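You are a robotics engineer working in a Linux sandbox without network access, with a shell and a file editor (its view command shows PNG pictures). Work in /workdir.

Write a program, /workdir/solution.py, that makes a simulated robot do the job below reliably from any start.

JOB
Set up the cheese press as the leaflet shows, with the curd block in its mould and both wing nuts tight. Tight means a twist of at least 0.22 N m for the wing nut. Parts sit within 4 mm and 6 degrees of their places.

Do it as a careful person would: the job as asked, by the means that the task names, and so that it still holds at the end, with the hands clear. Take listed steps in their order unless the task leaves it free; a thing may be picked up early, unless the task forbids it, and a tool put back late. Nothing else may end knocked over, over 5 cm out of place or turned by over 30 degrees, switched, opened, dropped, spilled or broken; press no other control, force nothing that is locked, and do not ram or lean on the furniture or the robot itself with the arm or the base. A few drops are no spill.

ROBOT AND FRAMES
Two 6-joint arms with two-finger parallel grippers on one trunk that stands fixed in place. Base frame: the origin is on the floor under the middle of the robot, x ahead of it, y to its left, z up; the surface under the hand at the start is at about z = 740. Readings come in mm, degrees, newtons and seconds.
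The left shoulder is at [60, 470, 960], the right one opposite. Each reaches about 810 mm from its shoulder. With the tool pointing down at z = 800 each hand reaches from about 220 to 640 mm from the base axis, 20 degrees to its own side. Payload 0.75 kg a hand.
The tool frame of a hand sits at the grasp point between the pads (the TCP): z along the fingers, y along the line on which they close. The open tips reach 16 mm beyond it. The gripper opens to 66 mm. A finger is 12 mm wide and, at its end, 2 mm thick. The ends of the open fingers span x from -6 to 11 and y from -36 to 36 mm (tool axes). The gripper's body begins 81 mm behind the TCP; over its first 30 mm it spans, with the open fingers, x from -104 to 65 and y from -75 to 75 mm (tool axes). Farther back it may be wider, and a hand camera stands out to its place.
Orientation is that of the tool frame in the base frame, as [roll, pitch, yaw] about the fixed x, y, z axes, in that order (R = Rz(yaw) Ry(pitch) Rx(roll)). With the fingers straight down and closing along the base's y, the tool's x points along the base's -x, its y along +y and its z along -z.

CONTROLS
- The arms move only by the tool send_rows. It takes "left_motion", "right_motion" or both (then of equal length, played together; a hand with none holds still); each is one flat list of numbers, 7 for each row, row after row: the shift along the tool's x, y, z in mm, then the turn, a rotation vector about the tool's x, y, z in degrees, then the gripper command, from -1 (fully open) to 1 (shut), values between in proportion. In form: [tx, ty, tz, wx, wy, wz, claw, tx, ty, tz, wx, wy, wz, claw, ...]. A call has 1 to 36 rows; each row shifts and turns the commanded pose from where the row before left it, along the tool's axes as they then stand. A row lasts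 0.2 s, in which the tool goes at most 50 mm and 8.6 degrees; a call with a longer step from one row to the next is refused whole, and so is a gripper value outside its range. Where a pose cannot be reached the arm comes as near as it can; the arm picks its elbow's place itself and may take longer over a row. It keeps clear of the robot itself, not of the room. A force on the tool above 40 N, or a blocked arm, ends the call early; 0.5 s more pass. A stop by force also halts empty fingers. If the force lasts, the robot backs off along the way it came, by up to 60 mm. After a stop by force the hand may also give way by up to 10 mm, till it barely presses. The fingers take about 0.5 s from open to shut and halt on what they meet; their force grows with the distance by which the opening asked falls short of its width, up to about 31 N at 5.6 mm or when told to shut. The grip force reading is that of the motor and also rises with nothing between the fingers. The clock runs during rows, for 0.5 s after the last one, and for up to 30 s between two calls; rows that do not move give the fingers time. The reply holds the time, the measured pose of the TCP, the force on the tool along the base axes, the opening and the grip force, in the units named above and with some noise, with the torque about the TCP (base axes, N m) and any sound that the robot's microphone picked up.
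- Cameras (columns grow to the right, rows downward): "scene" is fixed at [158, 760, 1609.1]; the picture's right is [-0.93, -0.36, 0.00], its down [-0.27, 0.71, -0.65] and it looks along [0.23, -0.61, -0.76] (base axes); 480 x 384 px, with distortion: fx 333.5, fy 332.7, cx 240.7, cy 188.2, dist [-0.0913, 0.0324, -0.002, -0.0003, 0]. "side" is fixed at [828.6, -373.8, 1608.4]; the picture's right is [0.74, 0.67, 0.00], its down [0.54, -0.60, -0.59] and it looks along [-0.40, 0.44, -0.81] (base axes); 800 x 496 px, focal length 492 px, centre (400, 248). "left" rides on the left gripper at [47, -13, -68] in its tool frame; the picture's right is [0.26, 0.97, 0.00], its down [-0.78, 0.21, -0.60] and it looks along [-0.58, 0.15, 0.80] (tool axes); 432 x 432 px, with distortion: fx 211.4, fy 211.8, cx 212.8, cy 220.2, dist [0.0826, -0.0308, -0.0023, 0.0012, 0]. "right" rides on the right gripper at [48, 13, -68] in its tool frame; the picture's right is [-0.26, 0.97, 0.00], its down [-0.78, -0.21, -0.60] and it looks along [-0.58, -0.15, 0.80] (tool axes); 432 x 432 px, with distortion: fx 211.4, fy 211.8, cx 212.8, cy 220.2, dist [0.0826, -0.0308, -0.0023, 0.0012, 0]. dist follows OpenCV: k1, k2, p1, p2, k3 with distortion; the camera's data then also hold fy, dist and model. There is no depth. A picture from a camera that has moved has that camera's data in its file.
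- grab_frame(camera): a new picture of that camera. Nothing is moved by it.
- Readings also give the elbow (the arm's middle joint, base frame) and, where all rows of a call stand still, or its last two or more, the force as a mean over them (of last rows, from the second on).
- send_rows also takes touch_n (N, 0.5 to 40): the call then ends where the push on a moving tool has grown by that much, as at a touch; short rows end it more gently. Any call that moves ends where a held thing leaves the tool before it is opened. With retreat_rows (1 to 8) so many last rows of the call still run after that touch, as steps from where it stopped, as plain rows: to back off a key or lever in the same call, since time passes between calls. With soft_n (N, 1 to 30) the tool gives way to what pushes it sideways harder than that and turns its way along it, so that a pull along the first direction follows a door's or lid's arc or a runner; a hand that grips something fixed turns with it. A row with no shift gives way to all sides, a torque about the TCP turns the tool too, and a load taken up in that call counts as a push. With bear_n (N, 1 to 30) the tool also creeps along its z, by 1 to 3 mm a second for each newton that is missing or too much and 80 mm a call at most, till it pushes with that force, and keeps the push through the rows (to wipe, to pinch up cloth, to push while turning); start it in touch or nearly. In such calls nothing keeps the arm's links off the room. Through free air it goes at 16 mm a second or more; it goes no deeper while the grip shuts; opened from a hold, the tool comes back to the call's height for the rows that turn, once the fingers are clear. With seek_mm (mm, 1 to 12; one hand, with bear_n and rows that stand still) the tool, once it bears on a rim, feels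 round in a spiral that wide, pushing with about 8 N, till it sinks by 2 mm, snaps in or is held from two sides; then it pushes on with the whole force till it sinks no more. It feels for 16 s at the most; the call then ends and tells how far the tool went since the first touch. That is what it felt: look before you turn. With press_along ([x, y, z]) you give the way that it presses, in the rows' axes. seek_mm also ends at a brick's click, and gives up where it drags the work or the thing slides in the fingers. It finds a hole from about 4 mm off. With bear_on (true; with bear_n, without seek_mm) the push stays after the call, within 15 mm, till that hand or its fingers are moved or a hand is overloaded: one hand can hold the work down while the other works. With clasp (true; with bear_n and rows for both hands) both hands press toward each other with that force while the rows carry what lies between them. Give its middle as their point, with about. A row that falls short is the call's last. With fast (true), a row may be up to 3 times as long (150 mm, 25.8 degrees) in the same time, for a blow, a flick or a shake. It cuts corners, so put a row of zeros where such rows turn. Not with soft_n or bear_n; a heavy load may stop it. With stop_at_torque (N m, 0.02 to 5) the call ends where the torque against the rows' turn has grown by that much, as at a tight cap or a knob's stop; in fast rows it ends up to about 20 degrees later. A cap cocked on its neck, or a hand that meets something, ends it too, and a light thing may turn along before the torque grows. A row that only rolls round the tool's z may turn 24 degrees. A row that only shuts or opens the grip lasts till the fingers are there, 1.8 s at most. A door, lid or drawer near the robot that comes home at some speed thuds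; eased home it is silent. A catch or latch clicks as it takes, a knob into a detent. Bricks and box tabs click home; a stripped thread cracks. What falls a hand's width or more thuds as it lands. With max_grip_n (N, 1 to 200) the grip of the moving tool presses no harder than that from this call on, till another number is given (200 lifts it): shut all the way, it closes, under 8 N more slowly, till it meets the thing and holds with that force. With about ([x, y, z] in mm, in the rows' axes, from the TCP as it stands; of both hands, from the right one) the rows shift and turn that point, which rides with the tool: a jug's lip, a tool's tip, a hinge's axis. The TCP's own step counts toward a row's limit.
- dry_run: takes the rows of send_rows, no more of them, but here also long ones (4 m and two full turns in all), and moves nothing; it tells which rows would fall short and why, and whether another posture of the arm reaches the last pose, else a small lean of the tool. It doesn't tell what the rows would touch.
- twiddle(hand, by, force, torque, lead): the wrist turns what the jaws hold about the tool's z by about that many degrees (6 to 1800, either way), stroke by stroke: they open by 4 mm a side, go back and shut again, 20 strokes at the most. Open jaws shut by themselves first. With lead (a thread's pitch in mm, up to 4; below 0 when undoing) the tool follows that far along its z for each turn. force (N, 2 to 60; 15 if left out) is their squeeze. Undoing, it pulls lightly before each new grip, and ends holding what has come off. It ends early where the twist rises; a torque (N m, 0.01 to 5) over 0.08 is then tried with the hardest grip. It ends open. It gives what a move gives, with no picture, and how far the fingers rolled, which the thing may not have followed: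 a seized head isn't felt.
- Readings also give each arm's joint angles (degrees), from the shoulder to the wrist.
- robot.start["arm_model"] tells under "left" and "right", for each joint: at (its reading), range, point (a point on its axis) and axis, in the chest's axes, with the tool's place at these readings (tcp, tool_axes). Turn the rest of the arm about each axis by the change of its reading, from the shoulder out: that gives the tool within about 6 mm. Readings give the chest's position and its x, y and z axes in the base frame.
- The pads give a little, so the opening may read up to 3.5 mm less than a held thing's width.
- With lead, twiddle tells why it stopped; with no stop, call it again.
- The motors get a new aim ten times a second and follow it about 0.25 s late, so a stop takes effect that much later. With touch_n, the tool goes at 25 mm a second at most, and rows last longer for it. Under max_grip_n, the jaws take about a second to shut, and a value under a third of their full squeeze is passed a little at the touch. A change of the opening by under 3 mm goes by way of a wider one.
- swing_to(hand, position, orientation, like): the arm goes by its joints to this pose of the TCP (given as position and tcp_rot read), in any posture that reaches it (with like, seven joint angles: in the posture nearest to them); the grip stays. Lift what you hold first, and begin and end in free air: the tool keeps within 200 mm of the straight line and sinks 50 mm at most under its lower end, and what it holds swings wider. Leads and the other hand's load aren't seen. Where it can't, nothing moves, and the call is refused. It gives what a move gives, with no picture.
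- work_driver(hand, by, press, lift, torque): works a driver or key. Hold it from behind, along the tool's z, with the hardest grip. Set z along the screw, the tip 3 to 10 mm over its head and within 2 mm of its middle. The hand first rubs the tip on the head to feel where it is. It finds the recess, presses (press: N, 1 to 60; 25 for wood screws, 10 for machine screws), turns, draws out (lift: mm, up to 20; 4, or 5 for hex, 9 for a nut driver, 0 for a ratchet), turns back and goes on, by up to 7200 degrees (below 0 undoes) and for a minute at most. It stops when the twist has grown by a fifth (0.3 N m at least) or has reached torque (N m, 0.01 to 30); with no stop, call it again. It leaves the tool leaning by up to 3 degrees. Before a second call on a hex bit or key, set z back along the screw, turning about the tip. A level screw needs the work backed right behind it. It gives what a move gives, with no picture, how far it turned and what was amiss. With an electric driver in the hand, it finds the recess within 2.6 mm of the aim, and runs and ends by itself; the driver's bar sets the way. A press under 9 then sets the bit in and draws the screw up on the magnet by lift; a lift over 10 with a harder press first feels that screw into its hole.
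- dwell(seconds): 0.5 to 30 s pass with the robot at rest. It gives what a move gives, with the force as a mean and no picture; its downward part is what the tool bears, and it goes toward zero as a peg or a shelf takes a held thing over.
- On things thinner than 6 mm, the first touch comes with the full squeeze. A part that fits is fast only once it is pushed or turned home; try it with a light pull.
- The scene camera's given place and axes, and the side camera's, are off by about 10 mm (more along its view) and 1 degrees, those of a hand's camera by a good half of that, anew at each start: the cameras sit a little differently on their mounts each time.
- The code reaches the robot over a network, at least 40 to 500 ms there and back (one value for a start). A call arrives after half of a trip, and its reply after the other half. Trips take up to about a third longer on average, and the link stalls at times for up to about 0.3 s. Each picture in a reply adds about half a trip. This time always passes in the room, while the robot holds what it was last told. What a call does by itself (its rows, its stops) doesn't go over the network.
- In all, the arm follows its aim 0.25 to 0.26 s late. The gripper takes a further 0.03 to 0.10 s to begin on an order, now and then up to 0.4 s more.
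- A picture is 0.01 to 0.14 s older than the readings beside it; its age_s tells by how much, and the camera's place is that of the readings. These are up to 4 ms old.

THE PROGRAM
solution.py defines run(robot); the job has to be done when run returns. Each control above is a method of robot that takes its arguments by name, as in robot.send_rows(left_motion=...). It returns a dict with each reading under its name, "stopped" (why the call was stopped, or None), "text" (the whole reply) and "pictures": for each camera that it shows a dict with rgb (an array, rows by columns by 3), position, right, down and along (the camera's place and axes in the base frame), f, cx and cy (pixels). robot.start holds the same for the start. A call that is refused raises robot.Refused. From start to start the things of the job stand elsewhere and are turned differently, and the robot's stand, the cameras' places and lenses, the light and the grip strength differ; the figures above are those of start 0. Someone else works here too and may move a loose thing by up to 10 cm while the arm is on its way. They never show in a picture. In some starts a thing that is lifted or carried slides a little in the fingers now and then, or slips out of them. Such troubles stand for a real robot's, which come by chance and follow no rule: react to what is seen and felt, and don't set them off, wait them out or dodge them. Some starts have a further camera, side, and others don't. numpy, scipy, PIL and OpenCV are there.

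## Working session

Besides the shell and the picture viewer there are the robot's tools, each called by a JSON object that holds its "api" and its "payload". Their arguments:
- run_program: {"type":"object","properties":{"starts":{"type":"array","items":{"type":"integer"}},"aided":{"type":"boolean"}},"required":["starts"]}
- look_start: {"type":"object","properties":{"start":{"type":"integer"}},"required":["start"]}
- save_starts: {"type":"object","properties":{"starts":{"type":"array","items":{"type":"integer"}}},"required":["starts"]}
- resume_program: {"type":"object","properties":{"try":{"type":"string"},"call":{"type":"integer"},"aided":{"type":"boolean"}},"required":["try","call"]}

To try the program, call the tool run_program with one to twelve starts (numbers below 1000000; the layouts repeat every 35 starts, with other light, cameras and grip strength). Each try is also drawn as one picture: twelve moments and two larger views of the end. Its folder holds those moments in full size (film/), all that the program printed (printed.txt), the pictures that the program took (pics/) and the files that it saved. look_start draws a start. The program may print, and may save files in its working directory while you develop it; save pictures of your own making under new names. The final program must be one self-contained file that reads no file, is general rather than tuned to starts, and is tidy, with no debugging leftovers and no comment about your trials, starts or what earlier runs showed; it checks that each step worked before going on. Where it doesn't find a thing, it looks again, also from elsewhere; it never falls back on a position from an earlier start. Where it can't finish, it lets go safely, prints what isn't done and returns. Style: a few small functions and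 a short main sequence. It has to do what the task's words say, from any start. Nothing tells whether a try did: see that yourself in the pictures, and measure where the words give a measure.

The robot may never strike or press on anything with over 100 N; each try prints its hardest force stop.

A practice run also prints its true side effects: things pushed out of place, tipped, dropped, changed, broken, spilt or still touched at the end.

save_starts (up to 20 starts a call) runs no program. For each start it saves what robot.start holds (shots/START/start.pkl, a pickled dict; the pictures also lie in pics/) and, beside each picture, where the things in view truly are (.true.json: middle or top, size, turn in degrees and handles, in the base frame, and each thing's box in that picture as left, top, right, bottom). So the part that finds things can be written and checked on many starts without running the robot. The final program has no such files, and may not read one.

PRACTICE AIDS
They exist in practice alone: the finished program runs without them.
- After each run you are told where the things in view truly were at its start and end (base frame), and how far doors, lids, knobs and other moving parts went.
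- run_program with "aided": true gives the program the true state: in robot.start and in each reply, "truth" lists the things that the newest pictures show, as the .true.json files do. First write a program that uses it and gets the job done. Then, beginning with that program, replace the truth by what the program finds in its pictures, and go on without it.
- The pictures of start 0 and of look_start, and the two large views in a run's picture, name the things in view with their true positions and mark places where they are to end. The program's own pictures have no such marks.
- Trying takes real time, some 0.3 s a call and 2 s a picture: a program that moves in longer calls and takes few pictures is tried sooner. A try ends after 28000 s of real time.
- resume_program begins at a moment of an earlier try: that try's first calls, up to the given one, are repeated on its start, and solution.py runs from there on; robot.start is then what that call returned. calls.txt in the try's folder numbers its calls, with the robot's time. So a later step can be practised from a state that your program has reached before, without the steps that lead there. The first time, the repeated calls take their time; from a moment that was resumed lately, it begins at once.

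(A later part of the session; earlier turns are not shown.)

```bash
cd /workdir; cut -c1-150 runs/025_start15/trace.txt | head -230
```

```text
   0  persist survey
   0   survey
  26   leaflet(719,128,743|-100 t2) base(489,40,741|88 t0) bar(577,-204,740|5 t0) board(466,429,740|-4 t0) mould(248,189,740|146 t0) curd(550,485,748|
  26  persist uncover_grid
  26  persist fetch_base
  26   pick block(230,-119,740|58 t0) R10 c4.0 ->(390,-490,740|-3 t0)
  28    see block [0.2 0.1 1.6 -0.1 -0.0 -0.1] q0.48 sh0.94 
  32    sunk [1.6 -0.0 0.3] F [1.6 0.2 1.0]
  34   put_down
  45    sunk [0.1 3.1 0.7] F [-5.7 0.4 22.6]
  49    see block [-0.2 2.6 0.4 -1.1 -0.4 -0.3] q0.66 sh0.94 
  49   pick nut(293,-7,740|138 t0) R0 c2.1 ->(390,-250,740|34 t0)
  51    see nut [1.8 0.5 0.1 -0.3 0.2 0.4] q0.39 sh1.00 
  57    sunk [1.8 0.8 0.7] F [-2.1 -3.9 1.8]
  59   put_down
  67    sunk [-1.8 2.0 0.5] F [0.0 -1.4 3.7]
  71    see nut [-0.3 4.0 0.0 0.0 -0.1 1.1] q0.57 sh1.00 
  71   tow R c3.7 ->(429,-37,740|-116 t0)
  73    see base [-0.0 2.7 2.2 0.9 0.2 0.2] q0.47 sh0.78 
  77    sunk [-0.7 0.7 -1.5] F [0.9 0.0 1.3]
  95   relocate base(429,-37,740|64 t0)
  97    see base [1.3 0.0 2.2 0.4 0.3 0.2] q0.66 sh0.81 
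  97    at base(430,-36,742|65 t1) [([432.0, -31.0, 827.0], -115.0, 0)]
  97   tow L c4.4 ->(337,-47,740|128 t0)
 100    see base [2.2 0.6 -0.5 -0.0 -0.3 0.0] q0.64 sh0.53 
 104    sunk [-0.5 -0.6 -1.4] F [0.9 -0.7 2.5]
 122   relocate base(337,-47,740|128 t0)
 125    see base [1.0 22.3 1.8 -0.0 0.1 -8.5] q0.53 sh0.71 
 125    at base(319,-60,742|120 t0) [([321.0, -55.0, 827.0], -60.0, 0)]
 125   tow R c2.8 ->(333,-50,740|-49 t0)
 127    see base [1.3 0.4 0.6 0.5 -0.4 0.2] q0.39 sh0.53 
 130    sunk [1.4 -0.2 -0.0] F [-0.4 0.3 1.6]
 148   relocate base(333,-50,740|131 t0)
 150    see base [-2.4 -0.9 1.9 -0.2 -0.1 -2.4] q0.56 sh0.68 
 150    at base(336,-51,742|129 t0) [([337.0, -47.0, 827.0], -51.0, 0)]
 150  persist install grid
 153   see base [0.9 -1.8 -1.7 0.3 0.1 -0.3] q0.59 sh0.51 
 153   pick grid(524,250,740|99 t0) L20 c1.8 ->(336,-51,777|-51 t0)
 155    see grid [2.5 -0.1 -0.2 -0.4 -0.4 0.0] q0.92 sh0.83 
 161    sunk [-2.1 -2.3 -0.4] F [-4.1 2.0 3.7]
 169    trimmed [3.6 8.1 0.5]
 171   insert
 173    held [-1.2 0.5 0.9 0.9 1.7 -1.5] w 57.2 q0.50 true[2.5 -3.3 98.0] y-3 t2 err[0.3 1.8 0.8]
 173    see base [-0.1 0.1 0.0 -0.0 -0.0 -0.0] q0.38 sh0.10 true[2.5 -3.3 98.0] y-3 t2 err[0.4 1.7 0.8]
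 175    held [0.9 1.4 -2.2 0.1 -2.4 -1.6] w 57.2 q0.74 true[1.6 -1.3 71.0] y-2 t2 err[-0.7 -0.1 -1.9]
 175    see base [-0.0 -0.0 -0.0 0.0 0.0 0.1] q0.23 sh0.16 true[1.6 -1.3 71.0] y-2 t2 err[-0.7 -0.0 -1.9]
 176    sunk [-1.3 2.5 -0.7] F [-3.1 5.9 0.4]
 179    trimmed [-0.4 -0.2 -1.2]
 183    sunk [1.2 -0.6 -0.7] F [-1.6 1.2 1.4]
 184    held [-0.0 -0.0 -0.0 -0.4 -0.2 -0.2] w 57.4 q0.76 true[0.0 -0.0 45.0] y0 t0 err[-0.6 -0.2 -1.6]
 187   see base [-0.2 0.0 -0.1 0.0 -0.0 -0.1] q0.58 sh0.45 
 187   CHECK grid [0.3 -0.2 -2.2 -0.6 0.1 -0.0] q0.92 sh0.63 true[0.0 -0.0 35.0] y0 t0 err[-0.3 0.2 -2.2]
 187  persist install mould
 189   see base [0.0 0.3 -0.1 -0.0 0.1 0.2] q0.52 sh0.68 
 189   pick mould(248,189,740|146 t0) L0 c0.2 ->(337,-50,787|-52 t0)
 191    see mould [2.3 -1.5 0.0 -0.3 -0.6 -0.2] q0.56 sh1.00 
 194    sunk [1.4 0.6 0.9] F [0.2 -0.5 1.9]
 196   insert
 198    held [-0.3 0.3 -0.3 -0.0 0.5 0.0] w 57.1 q0.52 true[2.7 1.7 97.0] y0 t0 err[-1.0 0.1 -0.4]
 198    see base [-0.1 0.0 0.3 -0.1 0.0 0.1] q0.45 sh0.30 true[2.7 1.7 97.0] y0 t0 err[-1.0 -0.1 -0.8]
 200    held [-0.1 -0.1 0.1 -0.1 0.1 0.0] w 57.1 q0.51 true[3.4 1.1 72.0] y0 t0 err[-1.5 0.5 -0.6]
 200    see base [0.4 0.0 -0.2 -0.0 0.1 -0.0] q0.46 sh0.18 true[3.4 1.1 72.0] y0 t0 err[-2.0 0.4 -0.4]
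 201    sunk [-0.5 0.8 -0.1] F [-3.4 7.0 -1.0]
 204    trimmed [-0.4 -0.0 -5.6]
 205    sunk [0.7 -0.9 0.6] F [1.9 -3.0 5.6]
 206    held [-0.2 0.1 0.2 0.3 0.2 0.2] w 57.1 q0.44 true[0.6 0.8 48.0] y0 t1 err[-1.2 0.0 -0.9]
 210   see base [-0.4 -0.1 -0.0 0.1 -0.3 -0.1] q0.54 sh0.45 
 210   CHECK mould [-1.3 -0.8 -0.4 0.2 -0.3 0.1] q0.53 sh0.74 true[0.6 0.8 47.0] y0 t0 err[0.8 0.2 -0.4]
 210  persist install curd
 212   see base [0.2 0.2 0.3 -0.0 0.1 0.0] q0.60 sh0.59 
 212   pick curd(550,485,748|98 t20) L0 c2.4 ->(337,-50,787|-52 t0)
 214    see curd [-0.8 -0.2 -0.3 2.9 2.9 0.0] q0.61 sh1.00 
 221    sunk [3.2 0.8 -0.3] F [1.8 0.1 2.0]
 229   insert
 231    held [-2.3 -0.0 -2.7 -0.8 1.9 1.2] w 46.2 q0.62 true[2.3 -1.9 141.0] y1 t1 err[-0.7 0.3 -1.7]
 231    see base [-0.0 0.0 -0.1 -0.1 -0.0 0.1] q0.47 sh0.32 true[2.3 -1.9 141.0] y1 t1 err[-0.5 0.0 -1.6]
 233    held [0.5 0.4 -0.5 -0.1 -0.3 -0.3] w 46.2 q0.58 true[0.9 -2.0 112.0] y0 t0 err[-0.6 -0.9 -2.4]
 233    see base [0.4 -0.2 -0.4 -0.0 0.0 0.0] q0.45 sh0.33 true[0.9 -2.0 112.0] y0 t0 err[-1.0 -0.8 -2.0]
 236    sunk [-0.0 2.7 -2.7] F [-1.8 1.8 -2.6]
 243    trimmed [-0.7 0.2 -3.6]
 248    sunk [1.3 -1.8 -2.6] F [0.6 -1.5 0.4]
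 249    held [0.0 0.0 -0.2 0.0 0.2 0.1] w 46.2 q0.56 true[-0.8 0.6 75.0] y0 t0 err[-1.5 -0.3 -0.9]
 252   see base [-0.2 0.1 0.3 0.1 0.1 -0.1] q0.53 sh0.50 
 252   CHECK curd [-1.0 0.6 -0.5 0.0 0.1 0.3] q0.36 sh0.85 true[0.6 0.8 47.0] y0 t0 err[0.4 -1.3 -0.5]
 252  persist install block
 255   see base [-1.1 1.4 1.9 0.5 0.2 0.1] q0.58 sh0.50 
 255   pick block(390,-484,740|-4 t1) R0 c0.5 ->(336,-50,827|128 t0)
 257    see block [0.2 0.2 -0.5 0.2 -0.5 0.4] q0.61 sh1.00 
 262    sunk [0.7 -0.5 0.9] F [0.4 1.1 0.9]
 264   insert
 266    held [0.0 -0.3 0.1 -0.7 1.8 0.1] w 21.2 q0.42 true[-3.3 -2.5 137.0] y0 t3 err[-1.0 0.5 -0.1]
 266    see base [0.1 0.2 -0.3 0.0 -0.0 -0.0] q0.55 sh0.27 true[-3.3 -2.5 137.0] y0 t3 err[-0.9 0.4 0.2]
 268    held [0.1 -0.4 6.6 0.3 -0.0 0.2] w 21.2 q0.36 true[-6.9 -2.1 114.0] y-1 t2 err[-0.3 -0.5 6.3]
 268    see base [0.2 -0.1 -0.1 0.1 -0.0 0.1] q0.52 sh0.22 true[-6.9 -2.1 114.0] y-1 t2 err[-0.4 -0.3 6.4]
 272    sunk [1.6 0.3 0.3] F [-0.5 -0.7 3.8]
 279    trimmed [-0.7 0.6 -2.3]
 282    sunk [2.7 2.9 6.7] F [-0.2 -0.5 16.9]
 283      wrigg j6 -74.7 [336.4 -47.6 866.3] F[2.3 4.1 4.6] M0.03 lag 0.0 w20.9
 285    sunk [2.0 2.1 6.5] F [-1.6 -2.4 15.3]
 286      wrigg j6 -74.9 [336.7 -46.9 865.9] F[2.7 3.4 4.3] M0.02 lag 0.2 w21.0
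 288    sunk [2.4 2.5 6.2] F [-0.6 -1.3 16.7]
 289      wrigg j6 -75.2 [336.6 -46.9 865.9] F[3.6 4.2 3.2] M0.09 lag 0.4 w21.2
 291    sunk [2.3 2.4 6.1] F [0.1 0.2 16.4]
 292      wrigg j6 -75.1 [336.6 -47.7 865.9] F[2.1 2.9 4.5] M0.06 lag 0.4 w21.3
 294    sunk [2.2 1.4 6.4] F [-0.5 -0.4 16.0]
 295      wrigg j6 -75.2 [336.5 -48.3 866.1] F[2.9 3.2 2.7] M0.06 lag 0.5 w21.0
 297    sunk [2.1 1.2 6.3] F [-1.3 -2.1 15.9]
 300    held [-4.4 -0.2 -1.1 0.5 13.8 -0.1] w 20.8 q0.40 true[-0.9 2.0 104.0] y0 t1 err[-0.0 -0.9 4.1]
 300    !! Mishap the block has shifted in the fingers 
 301   put_down
 309    sunk [3.8 1.0 5.8] F [-7.6 -2.9 18.0]
 313    see block [-0.0 1.2 0.5 -1.3 0.0 -0.2] q0.60 sh0.91 
 313   relocate base(336,-51,742|129 t1)
 315    see base [0.0 -0.4 0.3 -0.8 -0.1 -0.1] q0.57 sh0.52 
 315    at base(336,-51,742|129 t0) [([337.0, -47.0, 827.0], -51.0, 0)]
 317   see base [-0.1 0.3 -0.4 0.8 0.2 0.1] q0.57 sh0.50 
 317   pick block(514,-307,740|19 t1) R0 c0.5 ->(335,-51,829|129 t0)
 319    see block [-0.4 -1.1 -0.2 0.1 -0.6 -0.0] q0.57 sh1.00 
 323    sunk [0.1 -0.9 -0.7] F [-0.7 -0.7 0.8]
 325   insert
 327    held [0.2 -0.2 -0.2 -0.4 1.3 0.1] w 21.1 q0.42 true[0.6 0.8 137.0] y1 t2 err[-0.4 0.2 0.7]
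 327    see base [-0.2 -0.1 -0.1 0.1 -0.0 0.1] q0.50 sh0.30 true[0.6 0.8 137.0] y1 t2 err[-0.2 0.5 0.8]
 329    held [-0.0 -0.5 7.5 -0.2 0.5 0.1] w 21.1 q0.40 true[-2.2 0.5 113.0] y0 t2 err[-0.2 0.4 7.9]
 329    see base [0.1 0.2 0.1 0.1 -0.1 0.1] q0.45 sh0.29 true[-2.2 0.5 113.0] y0 t2 err[-0.1 0.3 7.9]
 332    sunk [1.1 0.1 0.5] F [-0.4 -1.1 0.7]
 339    trimmed [-0.6 -0.2 -3.0]
 341    sunk [-0.4 3.2 8.1] F [-2.8 -2.6 11.7]
 342      wrigg j6 -75.4 [334.8 -45.7 865.3] F[2.8 3.5 4.1] M-0.02 lag 0.3 w20.8
 344    sunk [-0.6 3.8 8.1] F [-3.0 -6.6 15.9]
 345      wrigg j6 -75.4 [334.4 -46.5 865.3] F[0.1 -1.2 -0.7] M0.01 lag 0.3 w20.8
 347    sunk [-0.1 4.5 8.2] F [-1.9 -5.9 19.2]
 348      wrigg j6 -75.6 [335.3 -45.6 865.4] F[4.2 3.0 3.7] M0.05 lag 0.4 w21.0
 350    sunk [0.7 4.6 7.8] F [-0.2 -3.1 17.7]
 351      wrigg j6 -75.2 [335.2 -45.6 865.4] F[2.3 1.7 -0.3] M0.01 lag 0.0 w21.0
 353    sunk [0.2 4.2 7.9] F [-1.8 -3.1 16.7]
 354      wrigg j6 -75.2 [335.7 -45.2 865.0] F[3.5 3.8 3.6] M0.01 lag 0.0 w21.0
 356    sunk [0.7 4.6 7.7] F [-2.4 -4.5 16.3]
 359    held [-0.3 -0.5 4.0 -0.3 0.1 -0.1] w 21.2 q0.34 true[2.0 0.9 105.0] y0 t1 err[-0.6 -0.9 11.6]
 359    see base [-0.1 -0.4 0.0 0.0 -0.0 -0.0] q0.37 sh0.25 true[2.0 0.9 105.0] y0 t1 err[-0.4 -0.5 11.5]
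 362    sunk [-0.2 2.5 0.2] F [1.1 0.4 0.9]
 369    trimmed [0.7 -0.1 -2.0]
 371    sunk [2.7 3.8 11.9] F [-2.4 -3.5 14.9]
 372      wrigg j6 -75.2 [335.6 -45.1 865.1] F[1.1 0.1 1.9] M-0.02 lag -0.1 w21.2
 374    sunk [1.0 4.2 11.6] F [-2.9 -6.1 15.4]
 375      wrigg j6 -75.6 [335.8 -45.0 864.9] F[1.8 1.9 1.1] M0.05 lag 0.2 w21.2
 377    sunk [0.9 4.1 11.6] F [-3.5 -6.3 15.4]
 378      wrigg j6 -75.3 [336.5 -44.5 864.8] F[2.4 3.4 2.9] M-0.01 lag -0.1 w21.2
 380    sunk [1.8 4.6 11.7] F [-1.4 -3.2 16.1]
 381      wrigg j6 -75.0 [336.2 -44.6 864.9] F[3.3 2.4 3.7] M0.01 lag -0.3 w21.0
 383    sunk [1.8 4.5 11.5] F [-0.2 -3.2 16.9]
 384      wrigg j6 -75.3 [336.2 -44.8 865.0] F[2.4 3.2 3.5] M0.00 lag -0.1 w21.2
 386    sunk [1.4 4.2 11.6] F [-1.5 -5.0 14.8]
 389    held [0.2 -0.2 2.8 0.0 -1.2 -0.1] w 21.1 q0.30 true[4.4 -1.0 99.0] y0 t1 err[-0.6 -0.8 14.3]
 389    !! Mishap the block has shifted in the fingers 
 390   put_down
 397    sunk [0.9 4.2 12.1] F [-12.3 0.3 37.2]
 401    see block [-2.7 4.3 0.1 -1.4 -0.5 0.1] q0.63 sh0.95 
 401   relocate base(336,-51,742|129 t1)
 403    see base [0.0 0.1 -0.0 -0.7 -0.2 -0.3] q0.58 sh0.53 
 403    at base(336,-51,742|129 t0) [([337.0, -47.0, 827.0], -51.0, 0)]
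 405   see base [-0.1 0.4 -0.1 0.5 0.1 0.1] q0.60 sh0.53 
 405   pick block(389,-481,740|-4 t2) R0 c0.5 ->(336,-51,829|129 t0)
 407    see block [0.2 -0.3 -0.2 0.3 -0.5 0.4] q0.60 sh1.00 
 414    sunk [0.4 0.8 -0.5] F [0.0 0.2 2.0]
 416   insert
 418    held [-0.5 -0.1 -0.3 -0.2 1.3 -0.1] w 21.1 q0.40 true[-1.3 -1.6 134.0] y0 t3 err[-0.4 -0.1 0.3]
 418    see base [-0.2 -0.1 0.2 0.1 -0.0 0.1] q0.46 sh0.29 true[-1.3 -1.6 134.0] y0 t3 err[-0.1 0.1 0.1]
 420    held [0.2 -0.3 5.9 0.1 -0.5 0.0] w 21.1 q0.39 true[-6.1 -2.8 112.0] y0 t2 err[0.9 -0.0 5.8]
 420    see base [0.6 -0.3 -0.1 0.1 0.0 0.0] q0.47 sh0.25 true[-6.1 -2.8 112.0] y0 t2 err[0.2 0.4 5.9]
 424    sunk [1.9 0.1 1.0] F [0.6 2.2 3.3]
 428    trimmed [0.2 -0.3 -0.0]
 430    sunk [-0.4 1.8 11.0] F [-0.1 -1.7 14.8]
 431      wrigg j6 -74.6 [333.9 -46.4 868.2] F[2.9 3.1 3.2] M0.06 lag -0.2 w21.1
 433    sunk [0.7 1.5 6.2] F [0.3 -0.4 15.6]
 434      wrigg j6 -74.6 [333.7 -46.6 865.0] F[3.8 4.2 3.8] M0.04 lag -0.2 w21.0
 436    sunk [-0.8 1.7 6.1] F [-1.7 -3.7 13.4]
 437      wrigg j6 -74.9 [334.2 -46.4 865.0] F[3.9 3.6 3.5] M0.07 lag 0.1 w21.1
 439    sunk [-0.6 1.8 6.0] F [-1.6 -2.6 13.7]
 440      wrigg j6 -74.6 [332.9 -46.7 865.2] F[1.2 2.3 1.0] M0.01 lag -0.2 w21.1
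 442    sunk [-1.4 1.5 6.1] F [-0.6 -3.7 13.0]
 443      wrigg j6 -74.7 [333.0 -46.2 865.0] F[0.7 0.7 3.4] M0.05 lag -0.1 w21.1
 445    sunk [-1.9 1.9 6.1] F [-1.3 -2.9 13.7]
 448    held [-4.4 -0.4 -0.1 0.2 15.1 0.1] w 21.2 q0.37 true[1.1 3.0 108.0] y1 t1 err[0.4 -0.4 4.2]
 448    !! Mishap the block has shifted in the fingers 
 449   put_down
 457    sunk [1.0 0.9 6.0] F [-8.3 -2.6 18.9]
 461    see block [-1.6 1.1 0.2 -0.8 0.3 -0.2] q0.50 sh0.95 
 461   relocate base(336,-51,742|129 t1)
 463    see base [-0.3 -0.0 0.1 -0.7 -0.1 -0.2] q0.50 sh0.52 
 463    at base(336,-51,742|129 t0) [([337.0, -47.0, 827.0], -51.0, 0)]
 465   see base [-0.0 -0.0 -0.0 0.5 0.2 -0.0] q0.62 sh0.48 
 465   pick block(509,-308,740|19 t1) R0 c0.5 ->(336,-51,829|129 t0)
 467    see block [-0.2 -0.9 -0.2 -0.0 -0.8 -0.0] q0.60 sh1.00 
 471    sunk [-0.6 0.3 0.8] F [1.3 -0.5 0.7]
 473   insert
 475    held [0.1 -0.2 0.2 -0.5 1.5 0.1] w 20.8 q0.44 true[2.3 -1.9 137.0] y0 t2 err[-0.4 0.8 0.8]
 475    see base [-0.1 0.3 0.0 0.1 -0.0 0.1] q0.46 sh0.30 true[2.3 -1.9 137.0] y0 t2 err[-0.2 0.6 0.7]
 477    held [-0.9 -0.2 5.8 0.3 3.8 0.4] w 20.8 q0.40 true[-2.7 -1.7 112.0] y0 t2 err[0.8 -0.2 5.9]
 477    see base [0.3 -0.2 -0.0 0.1 -0.0 0.0] q0.47 sh0.27 true[-2.7 -1.7 112.0] y0 t2 err[0.6 0.2 6.0]
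 480    sunk [1.2 -0.3 -0.2] F [1.1 0.7 0.3]
 482    trimmed [-0.2 -0.1 -2.0]
 485    sunk [-0.2 3.1 6.3] F [-0.2 -0.8 16.9]
 486      wrigg j6 -78.1 [335.5 -49.1 866.3] F[0.2 -0.9 0.5] M-0.01 lag -0.2 w20.9
 488    sunk [-0.5 1.8 6.2] F [-2.1 -3.3 14.2]
 489      wrigg j6 -78.0 [335.8 -48.6 866.2] F[2.9 3.4 3.6] M0.06 lag -0.3 w21.2
 491    sunk [-0.3 2.2 6.3] F [0.1 -0.8 14.7]
 492      wrigg j6 -78.1 [335.2 -48.1 866.4] F[2.9 2.0 4.5] M0.03 lag -0.2 w20.8
 494    sunk [-0.7 2.8 6.1] F [-0.1 -0.6 16.0]
 495      wrigg j6 -78.3 [335.2 -49.1 866.3] F[2.7 3.0 2.6] M0.04 lag 0.0 w20.9
 497    sunk [-0.7 1.7 6.1] F [-0.4 -1.1 15.3]
 498      wrigg j6 -78.2 [335.3 -48.7 866.2] F[1.4 1.0 1.2] M0.04 lag -0.1 w21.0
 500    sunk [-1.2 1.9 6.1] F [-3.1 -3.3 13.1]
 503    held [-3.2 -0.0 -3.1 0.2 6.6 0.0] w 21.0 q0.47 true[-2.3 1.9 104.0] y0 t1 err[-0.9 0.6 2.3]
 503    see base [-0.1 0.4 -0.1 0.1 0.0 0.1] q0.37 sh0.35 true[-2.3 1.9 104.0] y0 t1 err[-0.8 0.4 2.4]
 504    sunk [-0.8 -0.3 -3.1] F [2.0 1.5 0.1]
 506    trimmed [-0.2 0.3 -3.2]
 508    sunk [1.6 1.8 7.6] F [-0.3 -1.6 13.7]
 509      wrigg j6 -83.7 [335.9 -50.2 869.6] F[1.3 0.4 -0.7] M0.01 lag -0.1 w21.1
 513    sunk [0.8 3.5 2.4] F [-1.0 -3.5 13.7]
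 514    held [-0.2 0.1 -1.7 -0.8 1.1 -0.4] w 21.1 q0.48 true[3.1 -2.5 87.0] y0 t0 err[0.4 0.1 -0.0]
 518   see base [-0.2 0.2 0.3 0.1 -0.0 0.1] q0.58 sh0.36 
 518   CHECK block [0.2 -3.0 0.5 -1.6 0.4 -0.1] q0.56 sh0.87 true[3.1 -2.5 87.0] y0 t0 err[-2.8 0.1 0.5]
 518  persist install bar
 520   see base [-0.6 0.2 0.2 -0.2 0.1 -0.2] q0.62 sh0.59 
 520   pick bar(577,-204,740|5 t0) R0 c0.6 ->(336,-51,869|129 t1)
 522    see bar [1.2 -1.6 -0.7 -0.9 0.0 0.0] q1.00 sh0.74 
 527    sunk [0.7 2.2 0.2] F [-3.1 -1.8 1.1]
 532   insert
 534    held [-1.7 -0.3 0.8 0.2 -0.1 0.5] w 35.0 q0.99 true[-0.3 2.8 207.0] y1 t3 err[-0.8 -0.0 -0.8]
 534    see base [0.2 -0.1 0.0 0.0 0.0 0.2] q0.50 sh0.19 true[-0.3 2.8 207.0] y1 t3 err[-1.0 0.3 -0.8]
```

```bash
cd /workdir; cat dev/h1.py; echo ------; cat dev/h2.py; echo -----; cut -c1-150 runs/025_start5/trace.txt | tail -150
```

```text
# offline: all candidate fits of in-hand views, from the true hold and from displaced beliefs
import sys,re; sys.path.insert(0,'dev')
from dv import *
load('d_arm','e_scene',g=globals())
HELD=(3,.4,3,.7,5,.7); out=[]
for d in sorted(glob.glob('runs/025_start*'))[int(sys.argv[2])::2]:
    D={v['n']:v for v in pickle.load(open(d+'/views.pkl','rb'))} if glob.glob(d+'/views.pkl') else {}
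    if not D: continue
    A=pickle.load(open(sorted(glob.glob(d+'/state_*.pkl'))[-1],'rb'))[0]; M={a['side']:a['mount'] for a in A}; ref=None
    for l in open(d+'/trace.txt'):
        if ' insert' in l: ref='first'
        if 'sunk' in l and float(l.split()[-1][:-1])>9: ref=None
        m=re.match(r' *(\d+) +held.*err\[(.*)\]',l)
        if not m or ref is None: continue
        dd=D[int(m[1])]; kind,pose=dd['items'][0]
        if kind not in sys.argv[1].split(','): continue
        v=View(dd); v.pose=dd['pose']; v.blind=dd['blind'].astype(np.float32); tool=v.pose@inv(M[dd['side']])
        if isinstance(ref,str):
            if norm([float(x) for x in m[2].split()])>3: ref=None; continue
            ref=inv(tool)@pose
        true=tool@ref; pads=tool@shift(3,0,8); S=SHAPES[kind]; C=[]
        for slide,swing in product(range(-15,16,3),(0,7,-7,15,-15)):
            f=v.fit(S,shift(z=-slide)@pads@turn('y',swing)@inv(pads)@true,HELD)
            C.append((slide,swing,f.quality,f.share,v.agreement(kind,f.pose),*untwist(inv(true)@f.pose)))
        out.append((d[5:],int(m[1]),kind,np.array(C)))
pickle.dump(out,open(f'/tmp/h1_{sys.argv[2]}.pkl','wb'))
------
import pickle,numpy as np
np.set_printoptions(suppress=True,linewidth=200,precision=2)
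O=sum((pickle.load(open(f'/tmp/h1_{i}.pkl','rb')) for i in(0,1)),[])
for k in 'grid mould curd block sleeve'.split():
  for w in (0,.15,.5):
    L=[]
    for r,n,kind,C in O:
        if kind!=k: continue
        e=np.linalg.norm(C[:,5:10],axis=1); s=C[:,2]+C[:,4]*w; good=e<3
        i=np.argmax(np.where(good,s,-9)); j=np.argmax(np.where(e>5,s,-9))
        L.append('%+.2f'%(s[i]-s[j])+('(%.0f,%.0f,%.0f)'%(C[j,5],C[j,7],C[j,9]) if s[i]-s[j]<.04 and w==0 else ''))
    print(k,w,' '.join(L))
-----
 799   roll 2070 j6 164.4 [285.0 24.7 920.1] F[-0.9 1.8 -0.1] M0.04 lag 1.0 w26.1
 799   straddle
 804   STOP left stopped in row 7 (left hand): the torque grew by the amount asked; the commanded pose is now the measured one
 804   roll 2223 j6 137.8 [279.8 23.2 919.0] F[-1.3 1.6 -1.2] M0.00 lag 0.0 w25.6
 805  persist tighten 1
 805   tighten
 806    straddle
 811      tight j6 -61.9 [287.8 23.0 932.0] F[-0.9 1.0 0.3] M0.03 lag 0.0 w25.5
 812      tight j6 -55.8 [287.6 22.8 931.0] F[-2.2 3.3 -0.6] M0.02 lag -0.1 w25.5
 813      tight j6 -49.8 [287.6 22.7 930.8] F[-1.7 2.5 -0.3] M0.01 lag -0.1 w25.5
 814      tight j6 -46.9 [287.7 22.7 930.8] F[-0.6 3.1 0.5] M0.00 lag -0.1 w25.5
 815      tight j6 -43.8 [287.6 22.4 930.4] F[-2.3 4.8 -0.9] M-0.02 lag -0.1 w25.5
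 816      tight j6 -40.9 [287.6 22.3 930.5] F[-0.6 2.4 -0.1] M-0.01 lag -0.1 w25.5
 817      tight j6 -38.3 [287.3 22.1 930.5] F[-2.0 4.4 2.7] M0.05 lag 0.2 w26.3
 818      tight j6 -35.9 [287.1 22.4 930.8] F[-3.2 4.3 2.4] M0.17 lag 0.8 w26.3
 819      tight j6 -33.7 [286.9 22.5 930.8] F[-3.2 4.3 0.2] M0.27 lag 1.6 w26.5
 820      tight j6 -31.0 [286.9 22.4 930.8] F[-3.2 7.2 -1.3] M0.30 lag 1.9 w26.5
 821      tight j6 -28.1 [286.8 22.2 930.8] F[-2.8 4.6 3.5] M0.37 lag 2.0 w26.7
 821    roll 2236 j6 -28.1 [286.8 22.2 930.8] F[-2.8 4.6 3.5] M0.37 lag 2.0 w26.7
 824  persist tighten -1
 824   tighten
 824    straddle
 828     NUT nut [-0.2 -0.1 -0.3 0.0 -0.0 -5.2] q0.43 sh0.84 
 830     sunk [0.2 0.2 0.0] F [1.7 1.0 1.3]
 833    STOP right stopped in row 12 (right hand): the torque grew by the amount asked; the commanded pose is now the measured on
 833    roll 2076 j6 -10.6 [397.6 -109.8 921.7] F[-2.6 -2.6 -0.4] M-0.01 lag 0.0 w25.8
 834    straddle
 839      tight j6 -32.1 [399.0 -96.6 926.4] F[-4.1 -4.3 -0.2] M-0.02 lag 0.6 w25.5
 840      tight j6 -26.0 [399.8 -96.7 926.2] F[-1.6 -2.1 0.1] M0.03 lag 0.5 w25.5
 841      tight j6 -20.1 [400.0 -96.5 926.6] F[-4.0 -4.4 -0.7] M0.01 lag 0.5 w25.5
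 842      tight j6 -17.2 [400.1 -96.4 926.7] F[-2.3 -2.5 0.0] M0.00 lag 0.6 w25.5
 843      tight j6 -14.0 [401.6 -95.8 926.7] F[1.3 2.1 1.2] M0.02 lag 0.4 w25.5
 844      tight j6 -11.0 [401.7 -95.9 926.6] F[0.0 -0.1 1.1] M0.03 lag 0.4 w25.5
 845      tight j6 -8.0 [401.7 -96.0 926.4] F[-2.3 -1.2 -0.1] M0.03 lag 0.4 w25.5
 846      tight j6 -5.3 [401.7 -96.0 926.4] F[-0.5 -1.5 -0.5] M0.04 lag 0.6 w25.5
 847      tight j6 -2.2 [401.5 -96.2 926.3] F[-2.8 -3.7 -0.4] M0.01 lag 0.5 w25.5
 848      tight j6 0.8 [401.9 -97.0 926.3] F[-2.4 -3.7 -0.7] M0.03 lag 0.5 w25.6
 849      tight j6 3.7 [402.4 -97.6 926.5] F[-3.6 -3.2 0.3] M0.01 lag 0.6 w25.6
 850      tight j6 6.5 [402.9 -98.1 926.5] F[-3.5 -3.0 -0.6] M0.02 lag 0.7 w26.2
 851      tight j6 9.3 [403.3 -98.5 926.4] F[1.0 0.9 1.6] M0.06 lag 1.0 w26.6
 852      tight j6 12.2 [403.9 -98.8 926.4] F[-0.9 -2.5 0.0] M0.06 lag 1.0 w26.4
 853      tight j6 14.7 [404.4 -98.8 926.5] F[2.6 1.7 1.5] M0.11 lag 1.4 w26.9
 854      tight j6 18.0 [405.5 -98.7 926.6] F[3.9 2.7 1.4] M0.08 lag 1.2 w27.0
 855      tight j6 20.8 [406.1 -98.9 925.9] F[7.0 6.9 3.6] M0.12 lag 1.3 w27.0
 856      tight j6 23.6 [406.6 -99.2 925.8] F[7.5 6.2 2.9] M0.16 lag 1.5 w27.0
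 857      tight j6 26.5 [407.5 -99.7 925.8] F[8.6 6.0 2.1] M0.18 lag 1.6 w26.4
 858      tight j6 29.9 [408.3 -100.2 925.7] F[8.9 6.2 3.7] M0.12 lag 1.2 w26.7
 859    STOP right stopped in row 1 (right hand): the held thing left the tool; the commanded pose is now the measured one
 859      tight j6 33.3 [407.3 -102.4 923.1] F[2.1 1.2 -0.8] M-0.03 lag 0.0 w28.5
 860      tight j6 35.6 [407.7 -102.9 923.1] F[7.2 4.9 -4.5] M0.15 lag 1.4 w28.2
 861      tight j6 38.3 [408.1 -104.0 923.0] F[7.2 5.2 -2.7] M0.22 lag 1.7 w27.6
 862      tight j6 41.7 [408.1 -105.5 923.1] F[8.4 4.8 0.9] M0.16 lag 1.4 w27.5
 863      tight j6 44.4 [408.3 -106.6 923.3] F[8.9 4.8 -3.7] M0.20 lag 1.6 w27.2
 864      tight j6 47.2 [408.6 -107.5 923.5] F[10.6 6.3 -0.2] M0.20 lag 1.8 w27.2
 865      tight j6 49.9 [409.1 -108.3 923.2] F[5.0 0.1 -3.5] M0.23 lag 2.1 w27.2
 866      tight j6 52.9 [409.4 -108.8 923.3] F[5.2 -0.7 -2.6] M0.27 lag 2.0 w27.2
 867      tight j6 55.8 [409.6 -109.8 923.4] F[6.6 0.6 -5.3] M0.25 lag 2.1 w27.2
 868      tight j6 58.6 [410.0 -110.4 923.1] F[5.5 0.5 -4.0] M0.28 lag 2.4 w27.2
 869      tight j6 61.2 [410.1 -111.1 923.3] F[7.0 1.2 -0.9] M0.31 lag 2.8 w27.2
 870      tight j6 64.5 [410.4 -112.1 923.2] F[8.3 2.4 0.5] M0.31 lag 2.5 w27.1
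 871    STOP right stopped in row 1 (right hand): the held thing left the tool; the commanded pose is now the measured one
 871      tight j6 68.7 [412.0 -114.1 923.5] F[-1.2 -1.9 -1.2] M-0.02 lag 0.0 w26.0
 872      tight j6 71.3 [412.0 -114.9 923.8] F[3.2 -4.0 -2.8] M0.17 lag 1.6 w26.0
 873      tight j6 74.4 [412.7 -115.5 924.5] F[3.4 -3.2 -1.7] M0.13 lag 1.5 w26.2
 874      tight j6 77.1 [413.7 -116.2 924.5] F[5.5 -3.1 -0.6] M0.16 lag 1.8 w26.4
 875      tight j6 80.3 [414.6 -117.2 924.5] F[5.4 -3.2 0.7] M0.18 lag 1.6 w26.5
 876      tight j6 83.1 [415.3 -118.2 924.9] F[4.6 -4.0 -2.9] M0.23 lag 1.8 w26.1
 877      tight j6 86.0 [415.9 -118.8 925.1] F[8.8 -1.0 1.5] M0.17 lag 1.9 w26.1
 878      tight j6 89.0 [416.4 -120.0 925.0] F[6.2 -3.2 1.1] M0.19 lag 1.9 w25.9
 879      tight j6 92.0 [416.8 -120.6 925.2] F[5.0 -5.3 -1.2] M0.16 lag 1.9 w26.1
 880      tight j6 95.2 [417.6 -121.3 925.3] F[6.4 -3.0 1.1] M0.20 lag 1.7 w26.3
 881      tight j6 98.6 [417.2 -120.5 925.4] F[6.1 -4.7 -0.8] M0.16 lag 1.3 w26.3
 882      tight j6 101.2 [417.2 -121.3 925.6] F[7.9 -2.0 2.9] M0.12 lag 1.7 w26.2
 883      tight j6 104.1 [417.3 -122.3 925.5] F[7.8 -3.3 3.0] M0.17 lag 1.8 w26.3
 884      tight j6 106.8 [417.6 -123.1 925.3] F[5.6 -5.3 3.1] M0.22 lag 2.1 w27.0
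 885      tight j6 110.0 [417.6 -124.1 925.4] F[5.8 -5.4 2.5] M0.22 lag 1.9 w27.0
 886      tight j6 112.9 [417.7 -124.7 925.6] F[3.1 -6.8 0.1] M0.23 lag 2.0 w26.8
 887      tight j6 115.9 [417.8 -125.5 925.5] F[4.7 -8.8 0.9] M0.26 lag 2.0 w26.8
 888      tight j6 119.0 [418.1 -126.0 925.5] F[4.7 -8.1 -1.8] M0.20 lag 1.9 w26.3
 889      tight j6 121.9 [418.2 -126.6 925.5] F[4.5 -8.0 1.9] M0.22 lag 2.0 w26.2
 890      tight j6 124.9 [418.0 -127.9 925.7] F[4.9 -9.8 0.4] M0.24 lag 2.1 w26.0
 891      tight j6 127.8 [418.0 -128.2 925.9] F[5.2 -6.0 0.5] M0.21 lag 2.2 w26.1
 892      tight j6 130.6 [417.7 -129.0 925.5] F[6.9 -6.3 2.2] M0.24 lag 2.4 w25.4
 893      tight j6 133.7 [417.9 -129.5 925.6] F[5.5 -8.3 1.4] M0.25 lag 2.3 w25.5
 894      tight j6 136.7 [418.3 -129.8 925.8] F[7.1 -6.9 2.6] M0.22 lag 2.3 w25.4
 895      tight j6 140.0 [417.7 -130.8 925.7] F[1.9 -8.9 -3.1] M0.18 lag 2.0 w24.9
 896      tight j6 142.9 [418.1 -130.9 925.9] F[5.5 -7.2 2.2] M0.25 lag 2.2 w25.3
 897      tight j6 146.3 [418.1 -130.8 926.3] F[6.1 -6.5 1.3] M0.20 lag 1.8 w24.8
 898      tight j6 148.9 [418.0 -131.5 926.3] F[2.9 -11.2 -1.9] M0.23 lag 2.2 w24.5
 899      tight j6 152.4 [418.6 -130.6 926.4] F[4.8 -6.5 2.4] M0.17 lag 1.7 w24.7
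 900      tight j6 155.2 [418.6 -130.4 926.6] F[4.9 -8.3 0.2] M0.22 lag 1.9 w24.5
 901      tight j6 158.0 [418.7 -130.4 926.7] F[4.1 -9.6 0.7] M0.18 lag 2.2 w24.2
 902      tight j6 161.3 [419.0 -130.2 927.0] F[6.3 -7.3 1.7] M0.21 lag 1.9 w24.2
 902    roll 2248 j6 161.3 [419.0 -130.2 927.0] F[6.3 -7.3 1.7] M0.21 lag 1.9 w24.2
 905   tighten FAILED
 905   tighten
 906    straddle
 909     NUT nut [-3.7 7.3 5.5 -0.1 0.0 -50.6] q0.84 sh0.97 
 912     sunk [-1.5 1.7 0.7] F [1.0 1.1 -0.1]
 917      tight j6 13.1 [397.9 -113.3 924.0] F[-4.2 -4.6 -0.5] M0.02 lag -3.7 w25.9
 918      tight j6 19.3 [397.9 -114.1 923.5] F[0.9 0.0 1.8] M0.02 lag -4.1 w25.9
 919      tight j6 25.3 [396.7 -115.6 921.5] F[3.9 4.3 0.2] M0.00 lag -4.1 w25.9
 920      tight j6 27.9 [396.5 -115.8 921.8] F[1.0 1.3 0.0] M0.07 lag -3.7 w26.3
 921      tight j6 29.8 [396.5 -115.8 921.9] F[2.3 4.4 -0.5] M0.25 lag -2.6 w26.2
 922      tight j6 32.6 [396.4 -115.9 921.9] F[3.5 3.7 -1.7] M0.26 lag -2.4 w26.2
 923      tight j6 35.4 [396.4 -115.9 921.9] F[1.5 1.0 -3.9] M0.28 lag -2.2 w26.7
 924      tight j6 38.5 [396.4 -115.9 922.0] F[2.2 0.8 -3.5] M0.25 lag -2.4 w26.9
 925      tight j6 41.5 [396.4 -116.0 922.0] F[4.0 3.4 -3.0] M0.30 lag -2.4 w26.9
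 926      tight j6 44.2 [396.3 -116.1 922.0] F[4.0 3.8 -1.5] M0.31 lag -2.1 w27.0
 927      tight j6 47.2 [396.3 -116.1 922.0] F[4.9 6.1 -0.7] M0.30 lag -2.1 w26.7
 928      tight j6 50.4 [396.2 -116.3 922.1] F[1.0 1.1 -4.8] M0.33 lag -2.3 w27.2
 929      tight j6 53.1 [395.9 -116.6 922.6] F[-1.0 -1.7 -6.1] M0.33 lag -2.0 w27.6
 930      tight j6 55.8 [395.8 -116.6 922.9] F[2.3 2.8 -2.8] M0.35 lag -1.8 w27.6
 931      tight j6 58.9 [395.8 -116.6 922.9] F[1.7 1.8 -2.9] M0.38 lag -1.9 w27.6
 931    roll 2272 j6 58.9 [395.8 -116.6 922.9] F[1.7 1.8 -2.9] M0.38 lag -1.9 w27.6
 934  persist tighten 1
 934   tighten
 935    straddle
 936     !! Mishap the arm was held up 
 936   tighten
 937    straddle
 941     NUT nut [1.4 -0.7 0.0 0.0 0.0 -0.4] q0.71 sh0.97 
 944     sunk [0.6 2.8 0.7] F [0.0 -1.8 1.0]
 954      tight j6 -49.4 [290.0 21.1 926.5] F[-2.2 4.8 -0.2] M-0.03 lag -0.0 w25.6
 955      tight j6 -43.1 [290.1 20.5 927.0] F[-1.0 3.1 -0.1] M-0.01 lag -0.4 w25.6
 956      tight j6 -37.3 [290.3 20.1 926.9] F[-0.2 -0.1 1.9] M0.03 lag -0.3 w25.6
 957      tight j6 -34.9 [289.8 20.1 927.2] F[-1.0 5.4 1.8] M0.09 lag 0.4 w26.5
 958      tight j6 -32.1 [289.4 20.7 927.1] F[-1.6 4.0 3.6] M0.09 lag 0.5 w26.4
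 959      tight j6 -29.4 [289.0 21.4 927.1] F[-3.9 7.8 0.6] M0.10 lag 0.8 w26.4
 960      tight j6 -28.5 [289.0 21.5 927.0] F[-6.0 9.2 0.7] M0.44 lag 2.9 w26.5
 960    roll 2236 j6 -28.5 [289.0 21.5 927.0] F[-6.0 9.2 0.7] M0.44 lag 2.9 w26.5
 963  persist tighten -1
 963   tighten
 964    straddle
 967     !! Mishap the arm was held up 
 967   tighten
 968    straddle
 971     NUT nut [-0.1 -0.2 1.2 -0.0 -0.0 -4.0] q0.83 sh1.00 
 975     sunk [1.0 -1.8 -0.5] F [0.7 0.3 0.5]
 982      tight j6 38.8 [400.1 -115.9 920.6] F[3.4 4.0 0.0] M-0.03 lag -1.8 w26.0
 983      tight j6 44.8 [400.1 -115.9 920.8] F[2.5 2.3 -0.9] M0.03 lag -1.8 w26.0
 984      tight j6 50.5 [399.4 -115.2 920.8] F[4.7 6.1 -1.0] M0.03 lag -1.6 w26.1
 985      tight j6 53.7 [398.8 -114.7 920.8] F[3.4 5.6 -0.7] M0.03 lag -1.8 w26.0
 986      tight j6 56.2 [398.3 -114.4 920.8] F[4.7 5.1 -1.1] M0.08 lag -1.2 w26.5
 987      tight j6 58.2 [397.9 -115.0 921.0] F[4.4 6.1 0.2] M0.25 lag -0.3 w27.0
 988      tight j6 60.5 [397.9 -115.1 921.1] F[5.5 6.1 0.2] M0.39 lag 0.4 w27.0
 988    roll 2273 j6 60.5 [397.9 -115.1 921.1] F[5.5 6.1 0.2] M0.39 lag 0.4 w27.0
 989    STOP right stopped in row 2 (right hand): the held thing left the tool; the commanded pose is now the measured one
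 991  withdraw
 993  cpu 245
```

```bash
cd /workdir; for f in runs/0*/trace.txt; do n=$(grep -c ' pick ' $f); if grep -q 'left the fingers' $f; then echo "== $f picks $n"; grep -B4 -A7 'left the fingers' $f | grep -v 'sunk\|wrigg\|trimmed\|STOP' | cut -c1-170; else echo "$f picks $n no slip"; fi; done 2>/dev/null | grep -v 'no slip' | head -150; for f in runs/0*/trace.txt; do grep -c ' pick ' $f; done | paste -sd' '
```

```text
== runs/021_start32/trace.txt picks 10
 450    held [3.0 0.1 2.1 -0.2 -0.3 -0.3] w 13.2 q0.50
 450    see base [-0.6 -2.4 -0.5 -0.7 -0.1 -0.1] q0.58 sh0.52
 452    held [0.4 -0.1 -0.1 -0.2 -0.3 0.2] w 13.1 q0.52
 452    see base [0.4 0.2 -0.1 -0.2 -0.1 -0.0] q0.53 sh0.49
 455    !! Mishap the part has left the fingers 
 456   relocate base(334,-49,742|129 t1)
 458    see base [-1.2 1.9 -0.2 -0.0 0.5 0.0] q0.62 sh0.55
 458    at base(333,-51,742|129 t1)
 458   relocate nut(388,-118,740|-171 t0)
 460    see nut [-0.0 0.0 0.0 0.0 0.0 -0.0] q0.00 sh0.00
 460    MISS
 462    at nut(521,-21,740|-134 t0)
== runs/021_start4/trace.txt picks 15
  26   pick grid(306,24,740|63 t0) L0 c2.2 ->(270,230,740|-94 t0)
  29    see grid [-2.8 1.0 -0.4 0.2 0.1 0.0] q0.97 sh1.00
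  36    !! Mishap the part has left the fingers 
  37   relocate grid(305,22,740|63 t0)
  39    see grid [2.1 -1.9 0.3 -0.1 0.2 -1.1] q0.70 sh1.00
  39    at grid(307,23,740|62 t0)
  39   pick grid(307,23,740|62 t0) L0 c2.2 ->(270,230,740|-94 t0)
  41    see grid [-2.2 4.1 -0.8 -0.1 0.1 0.3] q0.98 sh0.99
  49   put_down
== runs/022_start9/trace.txt picks 6
 147   turn 303 [1.3 -0.3 -2.3] F[-1.8 -1.8 7.4] M0.07 j6 165 w16.8
 149   pull [-1.6 2.0 2.5] F[-2.5 -0.7 -13.0] M0.05 j6 165 w16.8 [([382.0, -120.0, 928.0], 58.0, 1)]
 150  TRIAL (0, 0) spiral
 151  mishap the part has left the fingers
 152  relocate nut(381,-121,740|-89 t0)
 154   see nut [-0.0 0.0 0.0 0.0 0.0 -0.0] q0.00 sh0.00
 154   MISS
 156   at nut(431,28,740|-100 t0)
 156  pick nut(431,28,740|-100 t0) L20 c21.9 ->(240,-130,740|-118 t0)
 159   see nut [0.0 0.4 0.0 -0.0 0.0 0.3] q0.00 sh1.00
 159   MISS
== runs/023_start1/trace.txt picks 16
 257    see curd [2.6 -1.9 0.1 -1.6 2.1 0.5] q0.70 sh1.00
 264   insert
 265    !! Mishap the part has left the fingers 
 266   relocate curd(442,69,740|-50 t0)
 268    see curd [-1.9 0.9 -0.2 0.0 -0.1 0.0] q0.00 sh1.00
 268    MISS
 270    at curd(490,194,742|-46 t7)
 270   pick curd(490,194,742|-46 t7) L10 c2.5 ->(338,-52,789|-55 t1)
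 272    see curd [1.3 -1.7 -2.9 -3.3 7.3 2.3] q0.65 sh1.00
== runs/025_start5/trace.txt picks 18
 335    see block [0.4 0.0 -0.1 -0.1 -0.5 0.0] q0.66 sh1.00 
 346   insert
 347    !! Mishap the part has left the fingers 
 348   relocate block(518,-350,740|32 t0)
 350    see block [-20.6 7.7 -0.3 -0.1 -0.0 -5.1] q0.02 sh0.72 
 350    MISS [([502.0, -458.0, 760.0], -179.0, 0)]
 352    at block(502,-457,738|1 t0) [([502.0, -458.0, 760.0], -179.0, 0)]
 354   see base [-0.0 -0.2 -0.0 -0.0 -0.1 0.0] q0.68 sh0.42 
 354   pick block(502,-457,738|1 t0) R0 c0.5 ->(340,-44,828|130 t0)
 356    see block [0.2 0.6 1.5 0.1 -0.4 0.1] q0.73 sh1.00 
--
 464    see bar [0.3 0.3 -0.3 0.0 0.0 0.0] q0.96 sh0.68 
 477   insert
 478    !! Mishap the part has left the fingers 
 479   relocate bar(513,-265,740|33 t0)
 481    see bar [-18.8 -49.2 -2.0 -1.9 0.1 -15.7] q0.93 sh1.00 
 481    at bar(524,-317,738|17 t2) [([524.0, -317.0, 749.0], 17.0, 0)]
 483   see base [-0.0 -0.2 0.0 0.0 -0.1 0.1] q0.61 sh0.50 
 483   pick bar(524,-317,738|17 t2) R0 c0.5 ->(340,-44,868|130 t0)
 485    see bar [1.0 1.0 0.7 0.3 0.4 0.0] q0.95 sh0.68 
15 12 0 0 0 9 0 15 6 11 27 26 15 7 10 15 13 6 8 7 6 16 0 11 22 14 16 0 11 12 13 14 13 18 0 1 0
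```

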